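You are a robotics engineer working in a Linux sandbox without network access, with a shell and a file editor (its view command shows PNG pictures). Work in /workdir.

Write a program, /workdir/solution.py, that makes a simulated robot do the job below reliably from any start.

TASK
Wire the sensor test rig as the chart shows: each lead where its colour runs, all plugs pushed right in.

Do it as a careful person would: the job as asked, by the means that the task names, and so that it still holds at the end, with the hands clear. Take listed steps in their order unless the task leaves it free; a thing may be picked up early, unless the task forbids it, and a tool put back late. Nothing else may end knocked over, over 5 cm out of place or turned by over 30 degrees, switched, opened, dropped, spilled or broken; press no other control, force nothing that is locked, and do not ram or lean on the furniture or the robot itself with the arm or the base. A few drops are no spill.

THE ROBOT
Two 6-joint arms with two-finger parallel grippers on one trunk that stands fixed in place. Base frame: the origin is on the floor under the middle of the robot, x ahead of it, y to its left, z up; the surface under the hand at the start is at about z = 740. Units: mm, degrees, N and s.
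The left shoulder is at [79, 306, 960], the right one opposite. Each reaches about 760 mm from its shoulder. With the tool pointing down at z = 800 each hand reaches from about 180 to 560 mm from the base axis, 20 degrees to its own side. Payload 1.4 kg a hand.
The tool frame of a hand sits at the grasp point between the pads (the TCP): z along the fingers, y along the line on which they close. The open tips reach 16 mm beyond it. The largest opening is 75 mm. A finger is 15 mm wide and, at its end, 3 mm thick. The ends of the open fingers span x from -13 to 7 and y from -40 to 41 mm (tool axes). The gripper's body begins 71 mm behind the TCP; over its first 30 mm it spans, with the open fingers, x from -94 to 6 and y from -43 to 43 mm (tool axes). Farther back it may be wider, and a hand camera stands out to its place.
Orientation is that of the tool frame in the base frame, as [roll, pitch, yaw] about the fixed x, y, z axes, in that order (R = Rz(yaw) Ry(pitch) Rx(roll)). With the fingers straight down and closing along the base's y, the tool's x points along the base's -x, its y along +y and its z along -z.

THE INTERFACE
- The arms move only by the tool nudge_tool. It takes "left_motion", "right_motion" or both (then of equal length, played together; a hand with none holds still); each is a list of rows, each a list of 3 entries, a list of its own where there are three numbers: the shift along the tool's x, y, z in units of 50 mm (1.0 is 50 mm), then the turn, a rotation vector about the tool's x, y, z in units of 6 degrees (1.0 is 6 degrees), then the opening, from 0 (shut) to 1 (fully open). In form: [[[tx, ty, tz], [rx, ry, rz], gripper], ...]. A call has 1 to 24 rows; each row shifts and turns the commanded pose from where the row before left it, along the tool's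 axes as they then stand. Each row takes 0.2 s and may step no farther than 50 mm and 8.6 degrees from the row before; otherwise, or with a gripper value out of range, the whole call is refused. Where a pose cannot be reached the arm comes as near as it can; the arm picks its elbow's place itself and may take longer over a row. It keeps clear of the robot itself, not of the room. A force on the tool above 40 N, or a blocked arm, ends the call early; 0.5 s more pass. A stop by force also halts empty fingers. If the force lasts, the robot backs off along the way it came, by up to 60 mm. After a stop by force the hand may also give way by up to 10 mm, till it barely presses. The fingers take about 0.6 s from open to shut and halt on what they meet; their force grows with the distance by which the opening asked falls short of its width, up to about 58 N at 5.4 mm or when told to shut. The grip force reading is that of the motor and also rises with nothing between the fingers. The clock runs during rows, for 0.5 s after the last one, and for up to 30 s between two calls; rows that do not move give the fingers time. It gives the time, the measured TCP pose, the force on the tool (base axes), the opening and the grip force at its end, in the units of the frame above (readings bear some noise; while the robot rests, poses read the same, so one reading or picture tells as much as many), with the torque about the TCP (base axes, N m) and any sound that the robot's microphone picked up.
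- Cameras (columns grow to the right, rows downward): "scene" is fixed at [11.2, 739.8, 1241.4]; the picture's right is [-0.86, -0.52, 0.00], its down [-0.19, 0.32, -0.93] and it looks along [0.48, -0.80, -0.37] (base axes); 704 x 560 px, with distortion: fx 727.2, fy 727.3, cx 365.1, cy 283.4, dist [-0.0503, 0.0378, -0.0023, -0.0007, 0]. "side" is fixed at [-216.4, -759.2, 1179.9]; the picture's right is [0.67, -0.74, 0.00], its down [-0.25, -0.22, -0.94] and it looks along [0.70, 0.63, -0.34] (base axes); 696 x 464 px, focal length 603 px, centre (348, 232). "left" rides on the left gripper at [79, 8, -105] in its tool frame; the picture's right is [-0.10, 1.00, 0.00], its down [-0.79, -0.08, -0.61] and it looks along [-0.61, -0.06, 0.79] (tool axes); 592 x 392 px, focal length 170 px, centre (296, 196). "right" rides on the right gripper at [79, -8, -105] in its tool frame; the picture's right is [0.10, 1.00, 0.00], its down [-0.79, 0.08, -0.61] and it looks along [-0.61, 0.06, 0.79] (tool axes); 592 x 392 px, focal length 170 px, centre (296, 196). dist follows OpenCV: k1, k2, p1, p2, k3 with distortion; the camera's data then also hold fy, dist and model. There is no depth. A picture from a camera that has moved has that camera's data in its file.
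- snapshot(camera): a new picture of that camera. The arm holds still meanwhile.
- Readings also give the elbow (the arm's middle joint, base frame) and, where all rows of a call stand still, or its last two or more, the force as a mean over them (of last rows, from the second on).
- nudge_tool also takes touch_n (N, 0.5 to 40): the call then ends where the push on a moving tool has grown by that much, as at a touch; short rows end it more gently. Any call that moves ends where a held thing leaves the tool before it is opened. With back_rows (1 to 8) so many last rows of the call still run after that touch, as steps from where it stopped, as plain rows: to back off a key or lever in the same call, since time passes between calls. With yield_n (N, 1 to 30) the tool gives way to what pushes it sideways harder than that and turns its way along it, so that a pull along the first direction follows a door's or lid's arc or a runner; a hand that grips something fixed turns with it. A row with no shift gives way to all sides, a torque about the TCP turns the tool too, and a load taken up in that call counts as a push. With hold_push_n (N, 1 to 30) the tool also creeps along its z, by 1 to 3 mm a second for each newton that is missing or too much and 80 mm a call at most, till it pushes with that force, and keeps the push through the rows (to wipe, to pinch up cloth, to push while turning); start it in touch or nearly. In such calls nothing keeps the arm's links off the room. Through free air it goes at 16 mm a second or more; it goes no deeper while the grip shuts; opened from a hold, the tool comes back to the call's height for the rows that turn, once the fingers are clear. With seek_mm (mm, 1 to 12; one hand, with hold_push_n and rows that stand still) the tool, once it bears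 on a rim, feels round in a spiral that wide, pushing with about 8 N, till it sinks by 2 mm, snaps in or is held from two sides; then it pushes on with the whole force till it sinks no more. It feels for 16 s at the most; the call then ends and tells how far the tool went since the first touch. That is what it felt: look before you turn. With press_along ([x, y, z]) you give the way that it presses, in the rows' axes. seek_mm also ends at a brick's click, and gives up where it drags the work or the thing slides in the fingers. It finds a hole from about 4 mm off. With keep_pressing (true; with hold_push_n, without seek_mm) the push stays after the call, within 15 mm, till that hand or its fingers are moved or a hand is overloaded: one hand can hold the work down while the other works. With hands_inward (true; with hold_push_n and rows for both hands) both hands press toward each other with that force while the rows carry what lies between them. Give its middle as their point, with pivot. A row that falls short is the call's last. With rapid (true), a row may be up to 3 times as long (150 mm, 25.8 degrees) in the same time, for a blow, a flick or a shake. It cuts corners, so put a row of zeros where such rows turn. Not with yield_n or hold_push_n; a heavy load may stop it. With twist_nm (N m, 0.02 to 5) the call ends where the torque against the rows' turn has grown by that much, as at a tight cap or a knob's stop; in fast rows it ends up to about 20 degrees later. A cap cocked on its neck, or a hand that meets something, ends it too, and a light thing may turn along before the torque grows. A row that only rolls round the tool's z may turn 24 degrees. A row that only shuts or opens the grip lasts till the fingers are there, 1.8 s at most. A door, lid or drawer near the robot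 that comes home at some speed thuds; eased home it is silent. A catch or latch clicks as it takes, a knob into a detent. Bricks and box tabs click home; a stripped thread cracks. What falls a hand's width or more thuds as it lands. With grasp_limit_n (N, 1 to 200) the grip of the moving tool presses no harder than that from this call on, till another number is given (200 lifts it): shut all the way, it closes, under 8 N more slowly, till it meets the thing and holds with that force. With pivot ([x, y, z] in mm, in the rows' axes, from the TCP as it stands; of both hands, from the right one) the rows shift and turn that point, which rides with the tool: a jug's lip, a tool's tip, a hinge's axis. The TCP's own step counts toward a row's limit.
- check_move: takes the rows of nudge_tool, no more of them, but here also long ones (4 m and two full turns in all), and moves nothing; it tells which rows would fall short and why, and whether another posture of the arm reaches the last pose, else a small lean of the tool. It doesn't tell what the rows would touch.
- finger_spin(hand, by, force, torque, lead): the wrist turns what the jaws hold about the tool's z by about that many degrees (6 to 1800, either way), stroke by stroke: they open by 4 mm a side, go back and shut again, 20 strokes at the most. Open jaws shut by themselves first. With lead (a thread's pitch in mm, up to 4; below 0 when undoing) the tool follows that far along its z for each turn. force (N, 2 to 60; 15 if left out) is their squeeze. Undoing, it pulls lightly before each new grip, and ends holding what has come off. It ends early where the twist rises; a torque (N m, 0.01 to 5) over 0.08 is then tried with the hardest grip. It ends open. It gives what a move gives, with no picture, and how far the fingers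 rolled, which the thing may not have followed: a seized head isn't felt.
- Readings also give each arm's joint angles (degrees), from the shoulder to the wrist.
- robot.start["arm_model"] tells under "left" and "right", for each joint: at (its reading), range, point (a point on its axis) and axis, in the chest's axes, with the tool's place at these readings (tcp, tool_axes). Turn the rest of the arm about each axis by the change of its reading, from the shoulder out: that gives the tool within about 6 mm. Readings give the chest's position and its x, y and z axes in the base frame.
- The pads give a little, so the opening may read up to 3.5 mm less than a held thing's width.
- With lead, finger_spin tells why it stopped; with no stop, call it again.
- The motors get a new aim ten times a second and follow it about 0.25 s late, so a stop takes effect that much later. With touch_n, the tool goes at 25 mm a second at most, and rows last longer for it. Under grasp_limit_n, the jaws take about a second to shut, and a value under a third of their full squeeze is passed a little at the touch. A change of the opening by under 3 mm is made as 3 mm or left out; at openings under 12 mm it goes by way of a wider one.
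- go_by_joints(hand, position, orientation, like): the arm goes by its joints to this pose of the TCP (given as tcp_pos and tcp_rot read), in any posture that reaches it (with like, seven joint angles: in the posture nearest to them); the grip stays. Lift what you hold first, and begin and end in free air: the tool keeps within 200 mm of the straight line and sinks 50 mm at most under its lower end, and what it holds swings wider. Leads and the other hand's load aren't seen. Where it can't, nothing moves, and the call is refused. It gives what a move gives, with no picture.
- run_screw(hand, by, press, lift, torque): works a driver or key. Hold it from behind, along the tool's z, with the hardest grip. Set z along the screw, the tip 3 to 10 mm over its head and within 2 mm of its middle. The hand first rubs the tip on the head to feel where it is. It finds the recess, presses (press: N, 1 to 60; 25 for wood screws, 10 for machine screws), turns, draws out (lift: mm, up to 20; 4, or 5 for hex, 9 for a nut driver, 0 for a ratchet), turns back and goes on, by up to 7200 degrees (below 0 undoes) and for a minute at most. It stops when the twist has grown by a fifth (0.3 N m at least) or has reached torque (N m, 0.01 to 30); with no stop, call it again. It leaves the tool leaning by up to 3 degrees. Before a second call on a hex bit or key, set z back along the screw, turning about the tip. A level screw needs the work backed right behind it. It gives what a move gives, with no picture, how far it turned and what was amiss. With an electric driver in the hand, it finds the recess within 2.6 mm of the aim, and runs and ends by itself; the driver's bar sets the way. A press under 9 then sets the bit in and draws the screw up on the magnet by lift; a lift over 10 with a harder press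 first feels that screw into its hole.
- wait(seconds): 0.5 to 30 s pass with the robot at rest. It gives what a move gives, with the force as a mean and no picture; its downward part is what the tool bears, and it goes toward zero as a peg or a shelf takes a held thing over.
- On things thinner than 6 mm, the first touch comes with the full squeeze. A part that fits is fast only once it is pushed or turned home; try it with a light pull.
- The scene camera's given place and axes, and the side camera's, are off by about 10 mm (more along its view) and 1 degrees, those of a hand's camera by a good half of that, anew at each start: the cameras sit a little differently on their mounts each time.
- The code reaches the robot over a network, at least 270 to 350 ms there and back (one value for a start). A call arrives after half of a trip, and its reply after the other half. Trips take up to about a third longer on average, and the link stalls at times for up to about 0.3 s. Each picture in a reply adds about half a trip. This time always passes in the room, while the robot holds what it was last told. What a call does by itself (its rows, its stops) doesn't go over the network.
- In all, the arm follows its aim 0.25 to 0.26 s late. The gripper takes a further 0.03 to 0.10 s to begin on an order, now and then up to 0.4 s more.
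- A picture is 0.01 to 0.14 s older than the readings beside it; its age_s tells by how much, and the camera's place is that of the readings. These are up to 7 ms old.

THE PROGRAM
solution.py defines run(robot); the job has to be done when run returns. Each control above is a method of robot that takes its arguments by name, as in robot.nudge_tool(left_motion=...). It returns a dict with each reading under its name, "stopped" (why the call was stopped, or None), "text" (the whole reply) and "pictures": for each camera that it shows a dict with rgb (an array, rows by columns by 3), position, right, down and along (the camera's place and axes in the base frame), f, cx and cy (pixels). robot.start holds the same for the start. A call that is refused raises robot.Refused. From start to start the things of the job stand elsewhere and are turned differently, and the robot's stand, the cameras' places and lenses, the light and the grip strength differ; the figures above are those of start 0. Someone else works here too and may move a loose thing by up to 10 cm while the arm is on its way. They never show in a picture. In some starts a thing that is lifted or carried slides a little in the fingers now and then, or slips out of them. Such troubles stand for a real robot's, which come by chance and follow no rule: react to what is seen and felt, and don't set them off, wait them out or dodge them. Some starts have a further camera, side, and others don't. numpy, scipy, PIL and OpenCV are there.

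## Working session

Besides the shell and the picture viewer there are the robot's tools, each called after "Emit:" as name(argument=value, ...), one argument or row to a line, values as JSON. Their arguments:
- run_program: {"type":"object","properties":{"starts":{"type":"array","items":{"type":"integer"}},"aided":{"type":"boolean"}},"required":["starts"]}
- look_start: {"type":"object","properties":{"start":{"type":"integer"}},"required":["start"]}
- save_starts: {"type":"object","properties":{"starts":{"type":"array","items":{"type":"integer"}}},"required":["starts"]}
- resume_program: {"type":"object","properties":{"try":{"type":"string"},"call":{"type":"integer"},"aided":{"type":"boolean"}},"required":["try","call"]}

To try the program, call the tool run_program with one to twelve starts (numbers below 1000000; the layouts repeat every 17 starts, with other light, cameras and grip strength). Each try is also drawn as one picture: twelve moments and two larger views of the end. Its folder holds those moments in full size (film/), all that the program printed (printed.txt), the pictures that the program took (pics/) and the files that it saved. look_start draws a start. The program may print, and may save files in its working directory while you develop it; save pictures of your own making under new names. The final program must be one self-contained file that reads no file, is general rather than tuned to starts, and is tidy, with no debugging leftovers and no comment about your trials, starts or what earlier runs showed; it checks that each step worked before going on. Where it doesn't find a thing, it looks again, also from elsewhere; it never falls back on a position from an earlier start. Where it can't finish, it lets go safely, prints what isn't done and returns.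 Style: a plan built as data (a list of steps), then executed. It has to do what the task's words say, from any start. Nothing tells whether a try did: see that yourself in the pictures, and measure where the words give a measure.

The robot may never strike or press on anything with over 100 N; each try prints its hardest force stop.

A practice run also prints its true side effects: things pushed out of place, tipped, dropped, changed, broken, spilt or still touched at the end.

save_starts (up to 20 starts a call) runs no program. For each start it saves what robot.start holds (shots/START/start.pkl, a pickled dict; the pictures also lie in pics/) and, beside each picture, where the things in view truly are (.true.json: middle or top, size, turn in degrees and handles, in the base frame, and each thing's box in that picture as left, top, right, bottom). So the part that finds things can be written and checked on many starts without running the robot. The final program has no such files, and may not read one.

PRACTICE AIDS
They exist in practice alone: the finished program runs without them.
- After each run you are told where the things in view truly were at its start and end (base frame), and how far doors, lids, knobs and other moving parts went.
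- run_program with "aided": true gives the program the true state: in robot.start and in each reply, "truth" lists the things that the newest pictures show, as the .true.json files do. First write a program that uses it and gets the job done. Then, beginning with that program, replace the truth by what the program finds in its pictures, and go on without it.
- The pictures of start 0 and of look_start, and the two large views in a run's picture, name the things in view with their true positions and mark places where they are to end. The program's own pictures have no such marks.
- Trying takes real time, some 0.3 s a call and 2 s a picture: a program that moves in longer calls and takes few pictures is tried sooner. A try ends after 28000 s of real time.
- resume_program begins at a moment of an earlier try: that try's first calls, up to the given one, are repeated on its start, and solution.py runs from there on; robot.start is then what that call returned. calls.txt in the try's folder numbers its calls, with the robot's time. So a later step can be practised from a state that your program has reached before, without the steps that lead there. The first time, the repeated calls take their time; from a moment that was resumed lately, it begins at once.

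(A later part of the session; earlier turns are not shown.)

```bash
cd /workdir/dev && wc -l *.py && cat build.sh && cat core3.py
```

```text
    39 arm1.py
    50 ba1.py
    20 blk.py
    17 c1.py
    24 c2.py
    14 c3.py
    11 c4.py
    23 c5.py
   431 core1.py
   537 core2.py
   454 core3.py
    65 devhook.py
    43 devlog.py
    42 exp1.py
   158 exp2.py
    31 exp3.py
    68 fin1.py
   140 fit1.py
    22 fr1.py
    17 held.py
   562 job.py
   484 job_v1.py
    26 k1.py
    53 kin.py
    33 lagfit.py
    41 lib0.py
    41 mock.py
   121 plugs.py
   120 plugs_v1.py
  1137 prog.py
    14 r1.py
    11 r2.py
    15 reach2.py
    15 rp.py
    15 show.py
    18 t1.py
    36 tblack.py
    17 vis0.py
  4965 total
#!/bin/sh
cd /workdir/dev; cat core3.py plugs.py job.py > prog.py; cat prog.py devlog.py devhook.py > ../solution.py; python3 -m py_compile ../solution.py
import itertools

import cv2
import numpy as np
from scipy.spatial.transform import Rotation

X, Y, Z = np.eye(3)
SIDE = {"left": 1, "right": -1}
COLOURS = dict(red=(190, 50, 45), blue=(50, 90, 190), black=(45, 45, 45), yellow=(225, 180, 35),
               supply=(125, 125, 125), meter=(190, 100, 35), cradle=(170, 160, 120), lcd=(120, 130, 100),
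               board=(165, 165, 165), wood=(200, 155, 90), shade=(100, 100, 100), light=(150, 150, 150))
BOXES = {
    "supply": dict(y=145, half=65, sockets={"WAKE": (40, "blue"), "0V": (0, "black"), "+3V": (-40, "red")},
                   lcd=(-5.7, -59, 62.4)),
    "meter": dict(y=0, half=50, sockets={"IN": (20, "red"), "OUT": (-20, "black")}, lcd=(-5.7, -45, 64.0)),
    "cradle": dict(y=-145, half=65, sockets={"+3V": (40, "red"), "0V": (0, "black"), "WAKE": (-40, "blue")},
                   lcd=(-5.8, -59, 62.8)),
}
FACE_X, BOX_TOP, SOCKET_Z, RING_R = -50.0, 85.0, 31.5, 9.3
BOARD = (-259.4, 68.3, 398.3)
TABLE_Z, PIN_TIP, HOME = -11.0, 29.0, 15.0
TILT, TILTS = 31, (31, 26, 37, 21)


def rot(vector):
    return cv2.Rodrigues(np.asarray(vector, float))[0]


def rotvec(matrix):
    axis = np.array([matrix[2, 1] - matrix[1, 2], matrix[0, 2] - matrix[2, 0], matrix[1, 0] - matrix[0, 1]]) / 2
    sine, cosine = np.linalg.norm(axis), (np.trace(matrix) - 1) / 2
    if cosine < -0.9:
        return Rotation.from_matrix(matrix).as_rotvec()
    return axis * np.arctan2(sine, cosine) / max(sine, 1e-12)


def turn(axis, degrees):
    return rot(axis * np.radians(degrees))


def unit(v):
    return v / (np.linalg.norm(v, axis=-1, keepdims=True) + 1e-12)


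def frame(origin, axes=np.eye(3)):
    T = np.eye(4)
    T[:3, :3], T[:3, 3] = axes, origin
    return T


def nudge(v):
    return frame(v[:3], rot(np.radians(v[3:6])))


def apply(T, points):
    return np.asarray(points, float) @ T[:3, :3].T + T[:3, 3]


def inverse(T):
    return frame(-T[:3, :3].T @ T[:3, 3], T[:3, :3].T)


def difference(A, B):
    """Shift (mm) and turn (rad) that lead from pose B to pose A."""
    return np.r_[A[:3, 3] - B[:3, 3], rotvec(A[:3, :3] @ B[:3, :3].T)]


def apart(A, B):
    return np.linalg.norm(A[:3, 3] - B[:3, 3])


def yaw_of(T):
    return np.degrees(np.arctan2(-T[0, 1], T[1, 1]))


class Chain:
    USED = [0, 1, 3, 4, 5, 6]

    def __init__(self, start, name):
        model, chest = start["arm_model"][name], np.array(start["chest position"])
        self.at = np.array(model["at"])[self.USED]
        self.low, self.high = np.array(model["range"])[self.USED].T
        self.points = np.array(model["point"])[self.USED] + chest
        self.axes = unit(np.array(model["axis"])[self.USED])
        self.tool = frame(model["tcp"] + chest, Rotation.from_matrix(np.array(model["tool_axes"]).T).as_matrix())

    def forward(self, q):
        R, t, points, axes = np.eye(3), np.zeros(3), [], []
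        for point, axis, angle in zip(self.points, self.axes, q - self.at):
            points.append(R @ point + t)
            axes.append(R @ axis)
            R = R @ turn(axis, angle)
            t = points[-1] - R @ point
        return frame(t, R) @ self.tool, np.array(points), np.array(axes)

    def solve(self, goal, q):
        size = np.inf
        for k in range(60):
            T, points, axes = self.forward(q)
            miss = difference(goal, T) * [1, 1, 1, 200, 200, 200]
            before, size = size, np.linalg.norm(miss)
            if size < 0.01 or (k > 10 and size > 0.99 * before):
                break
            J = np.c_[np.cross(axes, T[:3, 3] - points), 200 * axes].T
            step = np.degrees(np.linalg.solve(J.T @ J + 25 * np.eye(6), J.T @ miss))
            q = np.clip(q + step * min(1, 15 / np.abs(step).max()), self.low, self.high)
        return q, size

    def levers(self, q):
        T, points, axes = self.forward(q)
        hand = 0.8 * points[5] + 0.2 * T[:3, 3]
        masses = [(1.5, points[1:3].mean(0)), (1.0, points[2:4].mean(0)), (0.8, points[3:5].mean(0)), (0.9, hand)]
        return np.array([sum(-0.0098 * m * axes[j] @ np.cross(c - points[j], Z) for m, c in masses[j - 1:])
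                         for j in (1, 2, 3)])


class Edges:
    """Sample points on known edges: place, direction, outward side, colour step, weight, facing, owner."""

    def __init__(self):
        self.rows = []

    def add(self, point, along, out, inside, outside, weight=1.0, facing=(0, 0, 0), owner=0):
        step = np.subtract(COLOURS[outside], COLOURS[inside])
        self.rows.append(np.r_[point, unit(np.array(along, float)), out, step, weight, facing, owner])

    def line(self, a, b, count, *rest, **more):
        for t in (np.arange(count) + 0.5) / count:
            self.add(np.add(a, t * np.subtract(b, a)), np.subtract(b, a), *rest, **more)

    def done(self):
        rows = np.array(self.rows)
        self.points, self.along, self.out, self.step = np.split(rows[:, :12], 4, axis=1)
        self.weight, self.facing, self.owner = rows[:, 12], rows[:, 13:16], rows[:, 16].astype(int)
        return self


def rig_edges():
    e = Edges()
    for k, (name, box) in enumerate(BOXES.items()):
        half, front = box["half"], dict(facing=-X, owner=k)
        for y, colour in box["sockets"].values():
            for a in np.arange(20) * np.pi / 10:
                out = np.cos(a) * Y + np.sin(a) * Z
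                e.add([FACE_X, y, SOCKET_Z] + RING_R * out, np.cross(X, out), out, colour, name, 1.0, **front)
        left, right, low = box["lcd"]
        e.line((FACE_X, left - 2, low), (FACE_X, right + 3, low), 6, -Z, "lcd", name, 0.4, **front)
        e.line((FACE_X, left, 66), (FACE_X, left, 78), 3, Y, "lcd", name, 0.4, **front)
        e.line((FACE_X + 1.7, half - 6, 0), (FACE_X + 1.7, 6 - half, 0), 14, -Z, name, "board", 0.5, **front)
        e.line((FACE_X, half - 6, 81.7), (FACE_X, 6 - half, 81.7), 10, Z, "shade", "light", 0.15, **front)
        for s in (1, -1):
            e.line((-44, s * half, 2), (44, s * half, 2), 9, -Z, "shade", "light", 0.2, s * Y, k)
    near, far, half = BOARD
    rim = ("board", "wood", 0.6, Z, len(BOXES))
    for s in (1, -1):
        e.line((near + 5, s * half, 0), (far - 4, s * half, 0), 30, s * Y, *rim)
        e.line((far, s * 235, 0), (far, s * (half - 4), 0), 16, X, *rim)
    e.line((near, 5 - half, 0), (near, half - 5, 0), 40, -X, *rim)
    return e.done()


def finger_edges(width):
    e = Edges()
    for s in (1, -1):
        outer = [(7.2, 2.8, 12.8), (7.2, 7.2, -12), (7.2, 7.8, -14), (7.2, 18.3, -39)]
        inner = [(-8.3, 0, 10.8), (-17.2, 0, 0), (-29.1, 0, -20), (-42, 0, -38)]
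        tip = [(7.2, 0.8, 14), (7.2, 1.8, 14)]
        for corners, spans, out in ((outer, [(0, 8), (2, 14)], s * Y), (inner, [(0, 5), (1, 6), (2, 6)], -s * Y),
                                    (tip, [(0, 2)], Z)):
            corners = (np.array(corners) + width / 2 * Y) * [1, s, 1]
            for k, count in spans:
                e.line(corners[k], corners[k + 1], count, out, "black", "shade")
    return e.done()


def finger_hulls(width):
    finger = np.array([(7.2, 0, 14), (7.2, 2.6, 14), (-6, 0, 14), (7.2, 7.4, -13), (7.2, 0, -13), (-25, 0, -13)])
    root = np.r_[finger[3:], [(7.2, 29, -62), (7.2, 0, -62), (-65, 0, -62), (-65, 29, -62)]]
    hulls = [(part + width / 2 * Y) * [1, s, 1] for part in (finger, root) for s in (1, -1)]
    return hulls + [block((-94, -48, -130), (7, 48, -58))]


def block(low, high):
    return np.array([(x, y, z) for x in (low[0], high[0]) for y in (low[1], high[1]) for z in (low[2], high[2])], float)


class Picture:
    def __init__(self, data, pose):
        self.rgb = data["rgb"].astype(np.float32)
        self.f, self.centre = data["f"], np.array([data["cx"], data["cy"]]) - 0.5
        self.pose = pose
        self.blocked = np.zeros(self.rgb.shape[:2], np.uint8)

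    def project(self, points, pose=None):
        pose = self.pose if pose is None else pose
        local = (points - pose[:3, 3]) @ pose[:3, :3]
        return self.f * local[..., :2] / np.maximum(local[..., 2:], 5.0) + self.centre

    def sample(self, uv, image=None):
        image = self.rgb if image is None else image
        flat = uv.reshape(-1, uv.shape[-2], 2).astype(np.float32)
        values = cv2.remap(image, flat[..., 0], flat[..., 1], cv2.INTER_LINEAR, borderMode=cv2.BORDER_REPLICATE)
        return values.reshape(uv.shape[:-1] + image.shape[2:])

    def cover(self, hulls, margin, pose=None, mask=None):
        mask = self.blocked if mask is None else mask
        for hull in hulls:
            outline = cv2.convexHull(np.clip(self.project(hull, pose), -4000, 4000).round().astype(np.int32))
            cv2.fillConvexPoly(mask, outline, 1)
            if margin:
                cv2.polylines(mask, [outline], True, 1, 2 * margin)

    def shows(self, uv):
        height, width = self.blocked.shape
        inside = (uv > 4).all(-1) & (uv[..., 0] < width - 5) & (uv[..., 1] < height - 5)
        at = np.where(inside[..., None], uv, 0).round().astype(int)
        return inside & (self.blocked[at[..., 1], at[..., 0]] == 0)

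    def find_edges(self, points, along, out, step, reach, pose=None):
        """Seeks each edge across its run; gives found or not, the pixel and the normal."""
        uv = self.project(points, pose)
        run = self.project(points + along, pose) - uv
        normal = unit(run[:, ::-1] * [1, -1])
        normal *= np.sign(((self.project(points + out, pose) - uv) * normal).sum(1))[:, None]
        s = np.arange(-reach - 1.5, reach + 1.6, 0.5)
        profile = (self.sample(uv[:, None] + s[:, None] * normal[:, None]) * unit(step)[:, None]).sum(-1)
        rise, s = profile[:, 4:] - profile[:, :-4], s[2:-2]
        k = (rise * np.exp(-0.5 * (s / reach) ** 2)).argmax(1).clip(1, len(s) - 2)
        a, b, c = (rise[np.arange(len(k)), k + d] for d in (-1, 0, 1))
        offset = s[k] + 0.5 * np.clip(0.5 * (a - c) / np.minimum(a - 2 * b + c, -1e-6), -1, 1)
        found = (b > np.maximum(6, 0.12 * np.linalg.norm(step, axis=1))) & (b >= a) & (b >= c)
        return found, uv + offset[:, None] * normal, normal

    def whiten(self):
        grid = np.array([(x, y, 0.0) for x in np.linspace(-230, 40, 12) for y in np.linspace(-370, 370, 40)
                         if x < -80 or abs(y) > 235])
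        uv = self.project(grid)
        colours = self.sample(uv[self.shows(uv)][None])[0]
        grey = colours[np.ptp(np.log(colours + 5), axis=1) <= np.percentile(np.ptp(np.log(colours + 5), axis=1), 70)]
        self.rgb *= (COLOURS["board"] / np.median(grey, 0)).astype(np.float32)


def slopes(function, x, steps):
    base = function(x)
    return base, np.array([(function(x + step * e) - base) / step for step, e in zip(steps, np.eye(len(x)))]).T


class Hand:
    PLAY = np.array([0.17, 0.07, 0.04, 0.05, 0.06, 0.04])
    SLACK = np.array([0.7, 1.1, 0.9, 0.8, 0.75, 0.65])
    STIFFNESS = np.array([80, 80, 80, 10, 10, 10])
    EASY = np.array([0.0, 30, 100, 20, 90, 0])

    def __init__(self, name, start):
        self.name, self.chain, s = name, Chain(start, name), SIDE[name]
        axes = np.array([(-0.0973 * s, 0.9953, 0), (-0.787, -0.077 * s, -0.612), (-0.609, -0.0595 * s, 0.791)]).T
        self.mount = frame((79, 8 * s, -104.5), Rotation.from_matrix(axes).as_matrix())
        self.rest = frame((300, 430 * s, 990), turn(Y, 155))
        self.link = self.q = self.held = None
        self.read(start)
        self.aim, self.opening, self.heading, self.seen_at = self.read_pose, self.width, np.zeros(6), None

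    def command(self):
        return self.chain.solve(self.aim, self.q)[0]

    def read(self, reply):
        name = self.name
        self.read_pose = frame(reply[name + "_tcp_pos"],
                               Rotation.from_euler("xyz", reply[name + "_tcp_rot"], degrees=True).as_matrix())
        self.q = self.chain.solve(self.read_pose, np.array(reply[name + "_joint angles"])[Chain.USED])[0]
        self.link = self.q if self.link is None else np.clip(self.link, self.q - self.PLAY, self.q + self.PLAY)
        self.width, self.force = reply[name + "_gripper_width"], np.array(reply[name + "_contact_force"])


class Estimate:
    """Kalman filter over the rig's place, the boxes' places and the errors of both arms."""
    RIG, BOX = slice(0, 4), slice(4, 13)
    ARM = {"left": slice(13, 34), "right": slice(34, 55)}
    LOCAL = np.array([0.8, 0.8, 0.8, 0.15, 0.2, 0.15])

    def __init__(self):
        arm = np.r_[0.7, 1, 1, 3, 2, 2, [9] * 3, [1.2] * 3, 0.07, 0.07, 0.3, self.LOCAL]
        self.x = np.zeros(55)
        self.x[self.RIG] = 470, -70, 751, 0
        for name in SIDE:
            self.x[self.ARM[name]][12:15] = 0.07, 0.08, 0.25
        self.P = np.diag(np.r_[90, 130, 8, 4, [1.0, 1.0, 0.4] * 3, arm, arm] ** 2)
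        self.edges = rig_edges()

    def box(self, name, x=None):
        k = list(BOXES).index(name)
        dx, dy, yaw = (self.x if x is None else x)[self.BOX][3 * k:3 * k + 3]
        return frame((dx, BOXES[name]["y"] + dy, 0), turn(Z, yaw))

    def socket(self, box, label):
        return self.box(box) @ frame((FACE_X, BOXES[box]["sockets"][label][0], SOCKET_Z))

    def parts(self, hand, levers, x):
        rig, arm = x[self.RIG], x[self.ARM[hand.name]]
        bend = arm[:6] + np.r_[0, arm[12:15] * levers, 0, 0]
        return inverse(frame(rig[:3], turn(Z, rig[3]))), bend, nudge(arm[6:12]) @ nudge(arm[15:21])

    def pose(self, hand, x=None, levers=None):
        levers = hand.chain.levers(hand.link) if levers is None else levers
        stand, bend, tail = self.parts(hand, levers, self.x if x is None else x)
        return stand @ hand.chain.forward(hand.link + bend)[0] @ tail

    def joints(self, hand, goal, q=None):
        q = hand.q if q is None else q
        for _ in range(2):
            stand, bend, tail = self.parts(hand, hand.chain.levers(q), self.x)
            q, miss = hand.chain.solve(inverse(stand) @ goal @ inverse(tail), q + bend)
            q = q - bend
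        return q, miss

    def age(self, hand):
        here = hand.read_pose[:3, 3]
        moved = 1e3 if hand.seen_at is None else np.linalg.norm(here - hand.seen_at)
        keep, hand.seen_at = 0.93 * np.exp(-moved / 150), here
        local = np.arange(55)[self.ARM[hand.name]][15:]
        self.x[local] *= keep
        self.P[local] *= keep
        self.P[:, local] *= keep
        self.P[local, local] += (1 - keep ** 2) * self.LOCAL ** 2
        boxes = np.arange(55)[self.BOX]
        self.P[boxes, boxes] += np.tile([0.1, 0.1, 0.05], 3) ** 2

    def loosen(self, name):
        """Allows for a box having been shoved a little."""
        k = self.BOX.start + 3 * list(BOXES).index(name)
        self.P[k:k + 3, k:k + 3] += np.diag([1.5, 0.5, 0.5]) ** 2

    def placed(self, x):
        e = self.edges
        poses = np.array([self.box(name, x) for name in BOXES] + [np.eye(4)])[e.owner]
        spin = lambda v: np.einsum("nij,nj->ni", poses[:, :3, :3], v)
        return spin(e.points) + poses[:, :3, 3], spin(e.along), spin(e.out), spin(e.facing), poses[:, :3, 3]

    def behind_boxes(self, eye, points, x=None):
        hidden = np.zeros(points.shape[:-1], bool)
        for name, box in BOXES.items():
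            local = inverse(self.box(name, x))
            start = apply(local, eye)
            ray = apply(local, points) - start + 1e-9
            a = (np.array([-49, 1 - box["half"], 2.5]) - start) / ray
            b = (np.array([49, box["half"] - 1, BOX_TOP - 1]) - start) / ray
            enter, leave = np.minimum(a, b).max(-1), np.maximum(a, b).min(-1)
            hidden |= (enter < leave) & (enter < 0.99) & (leave > 0)
        return hidden

    def camera_slopes(self, hand, x, levers):
        camera = self.pose(hand, x, levers) @ hand.mount
        J = np.zeros((6, 55))
        for k in np.r_[np.arange(55)[self.RIG], np.arange(55)[self.ARM[hand.name]]]:
            J[:, k] = difference(self.pose(hand, x + 0.01 * np.eye(55)[k], levers) @ hand.mount, camera) / 0.01
        return J

    def descend(self, hand, picture, x, J, levers, points, pixels, normals, weights, scale, owner=None, pivots=None):
        """One Gauss-Newton step; points are to fall on the lines through pixels."""
        camera = self.pose(hand, x, levers) @ hand.mount
        misfit = lambda p: ((picture.project(p, camera) - pixels) * normals).sum(1)
        r = misfit(points)
        G = np.array([(misfit(points + 0.01 * e) - r) / 0.01 for e in np.eye(3)]).T
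        H = -np.c_[G, np.cross(points - camera[:3, 3], G)] @ J
        if owner is not None:
            for k in range(len(BOXES)):
                own = owner == k
                swing = np.radians(np.cross(points[own] - pivots[own], G[own])[:, 2])
                H[own, 4 + 3 * k:7 + 3 * k] = np.c_[G[own, :2], swing]
        w = weights / (1 + (r / scale) ** 2)
        prior = np.linalg.inv(self.P)
        information = prior + H.T @ (w[:, None] * H)
        return x - np.linalg.solve(information, H.T @ (w * r) + prior @ (x - self.x)), information, r

    def fit(self, hand, picture, x, reaches):
        e, levers = self.edges, hand.chain.levers(hand.link)
        J = self.camera_slopes(hand, x, levers)
        for reach in reaches:
            camera = self.pose(hand, x, levers) @ hand.mount
            points, along, out, facing, _ = self.placed(x)
            eye = camera[:3, 3]
            seen = (picture.shows(picture.project(points, camera)) & ((unit(eye - points) * facing).sum(1) > 0.15)
                    & ((points - eye) @ camera[:3, 2] > 30) & ~self.behind_boxes(eye, points, x))
            found, pixels, normals = picture.find_edges(points, along, out, e.step, reach, camera)
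            use = found & seen
            for _ in range(3):
                points, _, _, _, pivots = self.placed(x)
                x, information, r = self.descend(hand, picture, x, J, levers, points[use], pixels[use], normals[use],
                                                 4 * e.weight[use] * min(1, 4 / reach ** 2), 0.25 * reach,
                                                 e.owner[use], pivots[use])
        good = np.zeros(len(use), bool)
        good[use] = np.abs(r) < 0.7
        return dict(x=x, information=information, good=good, seen=seen, score=e.weight[good].sum(),
                    share=e.weight[good].sum() / max(e.weight[seen].sum(), 1))

    def guesses(self, hand, picture):
        """States that put a box's red and blue rings on a fitting pair of blobs."""
        r, g, b = np.moveaxis(cv2.GaussianBlur(picture.rgb, (0, 0), 0.8), 2, 0)
        blobs = {}
        for colour, mask in (("red", (r > 1.6 * g) & (g < 1.6 * b) & (r > 50)), ("blue", (b > 1.4 * r) & (b > 45))):
            _, _, stats, centres = cv2.connectedComponentsWithStats(mask.astype(np.uint8))
            blobs[colour] = [(c, np.sqrt(s[4])) for s, c in zip(stats[1:], centres[1:])
                             if 12 < s[4] < 900 and s[4] > 0.45 * s[2] * s[3]]
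        levers = hand.chain.levers(hand.link)
        J = self.camera_slopes(hand, self.x, levers)
        for (red, size), (blue, other) in ((a, b) for a in blobs["red"] for b in blobs["blue"]):
            if not (0.5 < size / other < 2 and 3 < np.linalg.norm(red - blue) / max(size, other) < 10):
                continue
            for box in ("supply", "cradle"):
                points = np.repeat([self.socket(box, label)[:3, 3] for label in ("+3V", "WAKE")], 2, axis=0)
                x = self.x
                for _ in range(6):
                    x, _, r = self.descend(hand, picture, x, J, levers, points, np.repeat([red, blue], 2, axis=0),
                                           np.tile(np.eye(2), (2, 1)), np.ones(4), 1e3)
                if np.abs(r).max() < 3 and (x - self.x) @ np.linalg.solve(self.P, x - self.x) < 40:
                    yield x

    def update(self, hand, picture):
        """Fits the rig to a hand's picture and learns from it; tells whether that worked."""
        self.age(hand)
        best = self.fit(hand, picture, self.x, (5, 3, 2, 2))
        if best["share"] < 0.55:
            for x in self.guesses(hand, picture):
                best = max(best, self.fit(hand, picture, x, (8, 6, 4, 3, 2)), key=lambda f: f["score"])
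            best = self.fit(hand, picture, best["x"], (3, 2, 2))
        picture.fit = best
        if best["share"] < 0.45 or best["score"] < 8:
            return False
        self.x, self.P = best["x"], np.linalg.inv(best["information"])
        picture.pose = self.pose(hand) @ hand.mount
        return True


def fit_mount(nominal, shots):
    """Finds the camera's place on the hand from the outline of the fingers in (picture, width) pairs."""
    mount = lambda x: frame(nominal[:3, 3] + x[:3], rot(np.radians(x[3:6])) @ nominal[:3, :3])
    models = [(picture, finger_edges(width)) for picture, width in shots]
    shifts = np.mgrid[-14:15:2, -12:13:1.5, -14:15:2].reshape(3, -1).T
    score = 0
    for picture, e in models:
        grey = np.log(cv2.GaussianBlur(picture.rgb.mean(2), (0, 0), 0.8) + 10)
        inner, outer = (picture.sample(picture.project(e.points + d * e.out - shifts[:, None], nominal), grey)
                        for d in (-1.5, 1.5))
        score += np.clip(outer - inner, -0.3, 0.7).mean(1)
    x = np.r_[shifts[score.argmax()], 0, 0, 0, 0]
    prior = 1 / np.array([5, 5, 5, 0.45, 0.45, 0.45, 0.4]) ** 2
    for reach in (4, 3, 2, 2, 2):
        hits = [picture.find_edges(e.points, e.along, e.out, e.step, reach, mount(x)) for picture, e in models]
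        misfit = lambda v: np.concatenate([((picture.project(e.points, mount(v)) - pixels) * normals).sum(1)[found]
                                           for (picture, e), (found, pixels, normals) in zip(models, hits)]) + v[6]
        r, J = slopes(misfit, x, [0.01] * 7)
        w = 6 / (1 + (r / (0.25 * reach)) ** 2)
        x = x - np.linalg.solve(J.T @ (w[:, None] * J) + np.diag(prior), J.T @ (w * r) + prior * x)
    return mount(x), (np.abs(r) < 0.6).sum() / sum(len(e.points) for _, e in models)
```

```bash
cd /workdir/dev && cat plugs.py devlog.py devhook.py
```

```text
def prism(start, end, radius):
    angles = np.arange(8) * np.pi / 4
    return np.array([(x, radius * np.cos(a), radius * np.sin(a)) for x in (start, end) for a in angles])


PLUG = [block((-13.6, -6.4, -6.3), (13.6, 6.4, 6.3)), prism(-24, -14, 4.0), prism(-30, -24, 2.2)]


def likeness(picture, colour):
    """How much each pixel looks like a lead of that colour, from 0 to 1."""
    r, g, b = np.moveaxis(picture.rgb + 3, 2, 0)
    if colour == "red":
        value = np.minimum(r - g, r - 2 * g + b) / r / 0.76
    elif colour == "blue":
        value = (b - r) / b / 0.72
    elif colour == "yellow":
        value = np.minimum(((g - b) / g - 0.15) / 0.65, (g / r - 0.55) / 0.15)
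    else:
        bright = np.log(cv2.GaussianBlur(picture.rgb.max(2), (0, 0), 0.5) + 8)
        disc = cv2.getStructuringElement(cv2.MORPH_ELLIPSE, (25, 25))
        ground = cv2.morphologyEx(cv2.GaussianBlur(bright, (0, 0), 1.0), cv2.MORPH_CLOSE, disc)
        value = np.minimum((ground - bright) / np.maximum(ground - np.log(48), 0.35), 2 * (np.log(135) - bright))
    return np.clip(value, 0, 1)


class Outline:
    """Lays the outline of a plug over the part of a picture round a given place."""
    ZOOM = 4

    def __init__(self, picture, like, place):
        self.picture = picture
        half = int(np.clip(42 * picture.f / max((place - picture.pose[:3, 3]) @ picture.pose[:3, 2], 60), 12, 70))
        self.corner = picture.project(place) - half
        steps = np.arange(2 * half * self.ZOOM) / self.ZOOM
        uv = self.corner + np.stack(np.meshgrid(steps, steps), -1)
        self.clear = picture.shows(uv)
        self.like = picture.sample(uv, like)
        sharp = self.like - cv2.GaussianBlur(self.like, (0, 0), 1.3 * self.ZOOM)
        self.votes = ((0.5 * (self.like - 0.55) + 4 * sharp) * self.clear).astype(np.float32)
        self.ends = np.cumsum([len(part) for part in PLUG])[:-1]

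    def mask(self, pose):
        mask = np.zeros(self.votes.shape, np.uint8)
        corners = (self.picture.project(apply(pose, np.concatenate(PLUG))) - self.corner) * self.ZOOM * 16
        for part in np.split(corners.round().astype(np.int32), self.ends):
            cv2.fillConvexPoly(mask, cv2.convexHull(part), 1, shift=4)
        return mask

    def score(self, pose):
        mask = self.mask(pose)
        return cv2.mean(self.votes, mask)[0] * cv2.countNonZero(mask) / self.ZOOM ** 2

    def climb(self, pose, moves, steps, cost=0.0):
        """Pattern search over moves, given in the plug's own axes as rows of mm and degrees."""
        moves = np.array(moves, float)
        value = lambda v: self.score(pose @ nudge(v @ moves)) - cost * v @ v
        v = np.zeros(len(moves))
        best = value(v)
        for step in steps:
            for _ in range(8):
                before = best
                for change in np.r_[np.eye(len(v)), -np.eye(len(v))] * step:
                    tried = value(v + change)
                    if tried > best:
                        best, v = tried, v + change
                if best == before:
                    break
        return best, pose @ nudge(v @ moves)

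    def quality(self, pose):
        """Likeness inside the outline less that round it; 0 where too little of it shows."""
        mask = self.mask(pose)
        depth = (cv2.distanceTransform(mask, cv2.DIST_L2, 3) - cv2.distanceTransform(1 - mask, cv2.DIST_L2, 3)) / self.ZOOM
        core, rim = (depth > 1) & self.clear, (depth < -1) & (depth > -3) & self.clear
        if core.sum() <= 0.4 * (depth > 1).sum() or not rim.any():
            return 0.0
        return np.percentile(self.like[core], 15) - np.median(self.like[rim])


ON_BOARD = [(1, 0, 0, 0, 0, 0), (0, 1, 0, 0, 0, 0), (0, 0, 0, 0, 0, 4)]


def floor_at(place):
    near, far, half = BOARD
    return 0.0 if near < place[0] < far and abs(place[1]) < half else TABLE_Z


def lying_plugs(picture, colour):
    """Quality and pose of each plug of one colour that a picture shows lying flat, the clearest first."""
    like, eye = likeness(picture, colour), picture.pose[:3, 3]
    grid = np.moveaxis(np.mgrid[-330:130:2.0, -520:520:2.0, 6.5:7], 0, -1)[:, :, 0]
    uv, ray = picture.project(grid), grid - eye
    seen = (picture.shows(uv) & (ray @ picture.pose[:3, 2] > 50) & (unit(ray)[..., 2] < -0.36)
            & (np.linalg.norm(ray, axis=-1) < 360))
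    thick = cv2.GaussianBlur(picture.sample(uv, like) * seen, (0, 0), 2.5)
    peaks = (thick == cv2.dilate(thick, np.ones((11, 11)))) & (thick > 0.55)
    found = []
    for place in grid[peaks][np.argsort(-thick[peaks])][:14]:
        place = place + (place - eye) * floor_at(place) / (place - eye)[2]
        outline = Outline(picture, like, place)
        rough = [outline.climb(frame(place, turn(Z, yaw)), ON_BOARD[:2], (3,)) for yaw in range(0, 360, 30)]
        rough.sort(key=lambda fit: -fit[0])
        pose = max((outline.climb(pose, ON_BOARD, (2, 1, 0.5, 0.25)) for _, pose in rough[:3]), key=lambda f: f[0])[1]
        found.append((outline.quality(pose), pose))
    found = sorted((fit for fit in found if fit[0] > 0.33), key=lambda fit: -fit[0])
    return [fit for k, fit in enumerate(found) if all(apart(fit[1], other) > 14 for _, other in found[:k])]


def nose_line(picture, plug):
    """How far (mm) a held plug's upper front edge lies off its expected line of sight, or None."""
    points = apply(plug, [(13.6, y, 6.3) for y in (-3, -1.5, 0, 1.5, 3)])
    ray = points[2] - picture.pose[:3, 3]
    across = unit(np.cross(ray, plug[:3, 1]))
    step = np.tile(np.subtract(COLOURS["board"], COLOURS["black"]), (5, 1))
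    found, pixels, normals = picture.find_edges(points, plug[:3, 1], across, step, 7)
    offsets = ((pixels - picture.project(points)) * normals).sum(1)[found]
    if len(offsets) < 4 or np.ptp(offsets) > 1.2:
        return None
    return np.median(offsets) * (ray @ picture.pose[:3, 2]) / picture.f


# ---- development logging (not part of the final program)
import pickle as _pickle, traceback as _tb, time as _time
np.set_printoptions(suppress=True, linewidth=220, precision=1)
_LOG, _NOTES = [], open("notes.txt", "w")


def note(*a):
    print(*a, file=_NOTES, flush=True)


class _Spy:
    def __init__(self, robot):
        self._r, self.start, self.Refused, self.truth = robot, robot.start, robot.Refused, {}
        self.calls = 0
        _LOG.append(("start", {}, dict(robot.start)))
        self.all_truth = robot.start.get("truth")

    def __getattr__(self, name):
        def call(**kw):
            reply = getattr(self._r, name)(**kw)
            self.calls += 1
            _LOG.append((name, kw, dict(reply)))
            if name == "snapshot":
                self.all_truth = reply.get("truth")
            elif reply.get("stopped") or "out of reach" in reply["text"] or (reply.get("heard") or "snap") != "snap":
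                note("   #%d" % self.calls, name, {k: v for k, v in kw.items() if "motion" not in k}, "stopped:", reply.get("stopped"), "|",
                     " ".join(l for l in reply["text"].split("\n") if not l.startswith(("left_", "right_", "chest", "clock", "left joints", "right joints")))[:600])
            return reply
        return call


_run = run


def run(robot):
    try:
        _run(_Spy(robot))
    except Exception:
        note(_tb.format_exc())
        print("CRASH", _tb.format_exc()[-300:])
    _pickle.dump(_LOG, open("log.pkl", "wb"))


def _wrap(cls, name, after):
    f = getattr(cls, name)
    def g(self, *a, **k):
        before = (self.rig.pose(a[0]), _time.process_time()) if a and isinstance(a[0], Hand) else (None, _time.process_time())
        try:
            r = f(self, *a, **k)
        except Trouble as e:
            if name in ("connect", "survey"): note("!!!", name, e)
            raise
        try: after(self, r, before, *a, **k)
        except Exception: note("hook", _tb.format_exc()[-300:])
        return r
    setattr(cls, name, g)

def _n(self): return "#%d" % getattr(self, "arms", self).robot.calls
def _f(v): return "[" + " ".join("%.1f" % x for x in np.ravel(v)) + "]"
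def _truth(self):
    T = self.robot.all_truth or []
    fix = [np.array(t["centre"][:2]) - apply(frame(self.rig.x[:3], turn(Z, self.rig.x[3])) @ self.rig.box(b), (0, 0, 0))[:2] for t in T for b in BOXES if t["name"].endswith(b)]
    if fix: self._fix = np.mean(fix, 0)
    if not hasattr(self, "_fix"): return []
    M = inverse(frame(np.r_[self.rig.x[:2] + self._fix, 751.], turn(Z, self.rig.x[3])))
    return [(t["name"], apply(M, t["centre"]), t.get("yaw"), t.get("tilt")) for t in T]

def _learn(self, p, before, hand, data):
    T = self.rig.pose(hand); d = difference(T, before[0]); extra = ""
    _LOG[-1][1].update(pose=T, mount=hand.mount, width=hand.width, x=self.rig.x.copy(), held=None if hand.held is None else hand.held.copy(), seated={k: (s.colour, s.roll) for k, s in self.seated.items()}, hand=hand.name)
    if hand.held is not None:
        P = T @ hand.held
        nl = nose_line(p, P); extra = "nose %s" % (None if nl is None else round(float(nl), 2))
        plugs = [t for t in _truth(self) if "plug" in t[0]]
        if plugs:
            t = min(plugs, key=lambda t: np.linalg.norm(t[1] - P[:3, 3]))
            e = P[:3, :3].T @ (t[1] - apply(P, 2.3 * X)); tl = (t[3] or 90) - 90 - np.degrees(np.arcsin(P[2, 0])) * 1
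            extra += " true-held %s yaw %s tilt %s %s" % (_f(e), t[2], t[3], "SLID" if np.abs(e).max() > 3.5 or abs(tl) > 4 else "")
    note(_n(self), "look", hand.name, "" if p.located else "lost", "%.2f %.0f" % (p.fit["share"], p.fit["score"]), _f(d[:3]), _f(np.degrees(d[3:])), extra)
_wrap(Arms, "learn", _learn)

def _go(self, r, before, hand, *goals, **k):
    T = self.rig.pose(hand); d = difference(T, goals[-1])
    note(_n(self), "  go", hand.name, len(goals), _f(T[:3, 3]), "err", _f(d[:3]), "%.1f" % np.degrees(np.linalg.norm(d[3:])), "F", _f(hand.force), "w", hand.width, "BIG" if np.linalg.norm(d[:3]) > 25 else "")
_wrap(Arms, "go", _go)
_st = lambda s: (_f(s.tip()), _f(np.degrees(difference(s.rig.pose(s.hand), s.pose(0))[3:])), "F", _f(s.hand.force), "w", s.hand.width)
_wrap(Seat, "approach", lambda s, r, b, depth: note(_n(s), "  approach", depth, _f(s.offset), *_st(s)))
_wrap(Seat, "feel", lambda s, r, b: note(_n(s), "FEEL", s.socket, *_st(s), "elbow %.0f roll %d" % (s.hand.q[2], s.roll)))
_wrap(Seat, "press", lambda s, r, b, course: max(c[1] for c in course) > 12 and note(_n(s), "  press", max(c[1] for c in course), *_st(s), s.arms.heard[-20:]))
_wrap(Seat, "push_home", lambda s, r, b: note(_n(s), "HOME" if r else "NOSNAP", s.socket, "clock", _LOG[-1][2].get("clock")))
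_wrap(Handling, "find", lambda self, r, b, colour: note(_n(self), "FIND", colour, [(_f(T[:2, 3]), round(yaw_of(T))) for T in self.lying[colour]], "true", [(_f(t[1]), t[2], t[3]) for t in _truth(self) if t[0] == colour + " test plug" and not 27 < t[1][2] < 36]))
_wrap(Handling, "choose", lambda self, r, b, plug, socket: note(_n(self), "CHOOSE", r[0].name, "tilt %.0f" % np.degrees(np.arcsin(r[1][0, 2])), r[2], "cpu %.1f" % (_time.process_time() - b[1])))
_wrap(Handling, "pick", lambda self, r, b, hand, *a: note(_n(self), "picked", _f(inverse(hand.held)[:3, 3])))
_wrap(Handling, "free_spot", lambda self, r, b, *a: note(_n(self), "SPOT", None if r is None else (_f(r[:3, 3]), round(yaw_of(r))), "cpu %.1f" % (_time.process_time() - b[1])))
_wrap(Seat, "standing_out", lambda s, r, b, p: note(_n(s), "SEATED", s.colour, s.socket, None if r is None else round(r, 1), "q %.2f" % s.quality))
_wrap(Job, "survey", lambda self, r, b: note(_n(self), "SURVEY", _f(self.rig.x[:4]), {c: len(v) for c, v in self.lying.items()}))
_wrap(Job, "connect", lambda *a: None)
_rec = Job.recover
def _recover(self, colour, socket, error):
    note(_n(self), "TROUBLE", error); return _rec(self, colour, socket, error)
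Job.recover = _recover
_lp = lying_plugs
def lying_plugs(p, c):
    r = _lp(p, c)
    if r: note("     plugs", c, [("%.2f" % q, _f(T[:2, 3]), round(yaw_of(T))) for q, T in r])
    return r
```

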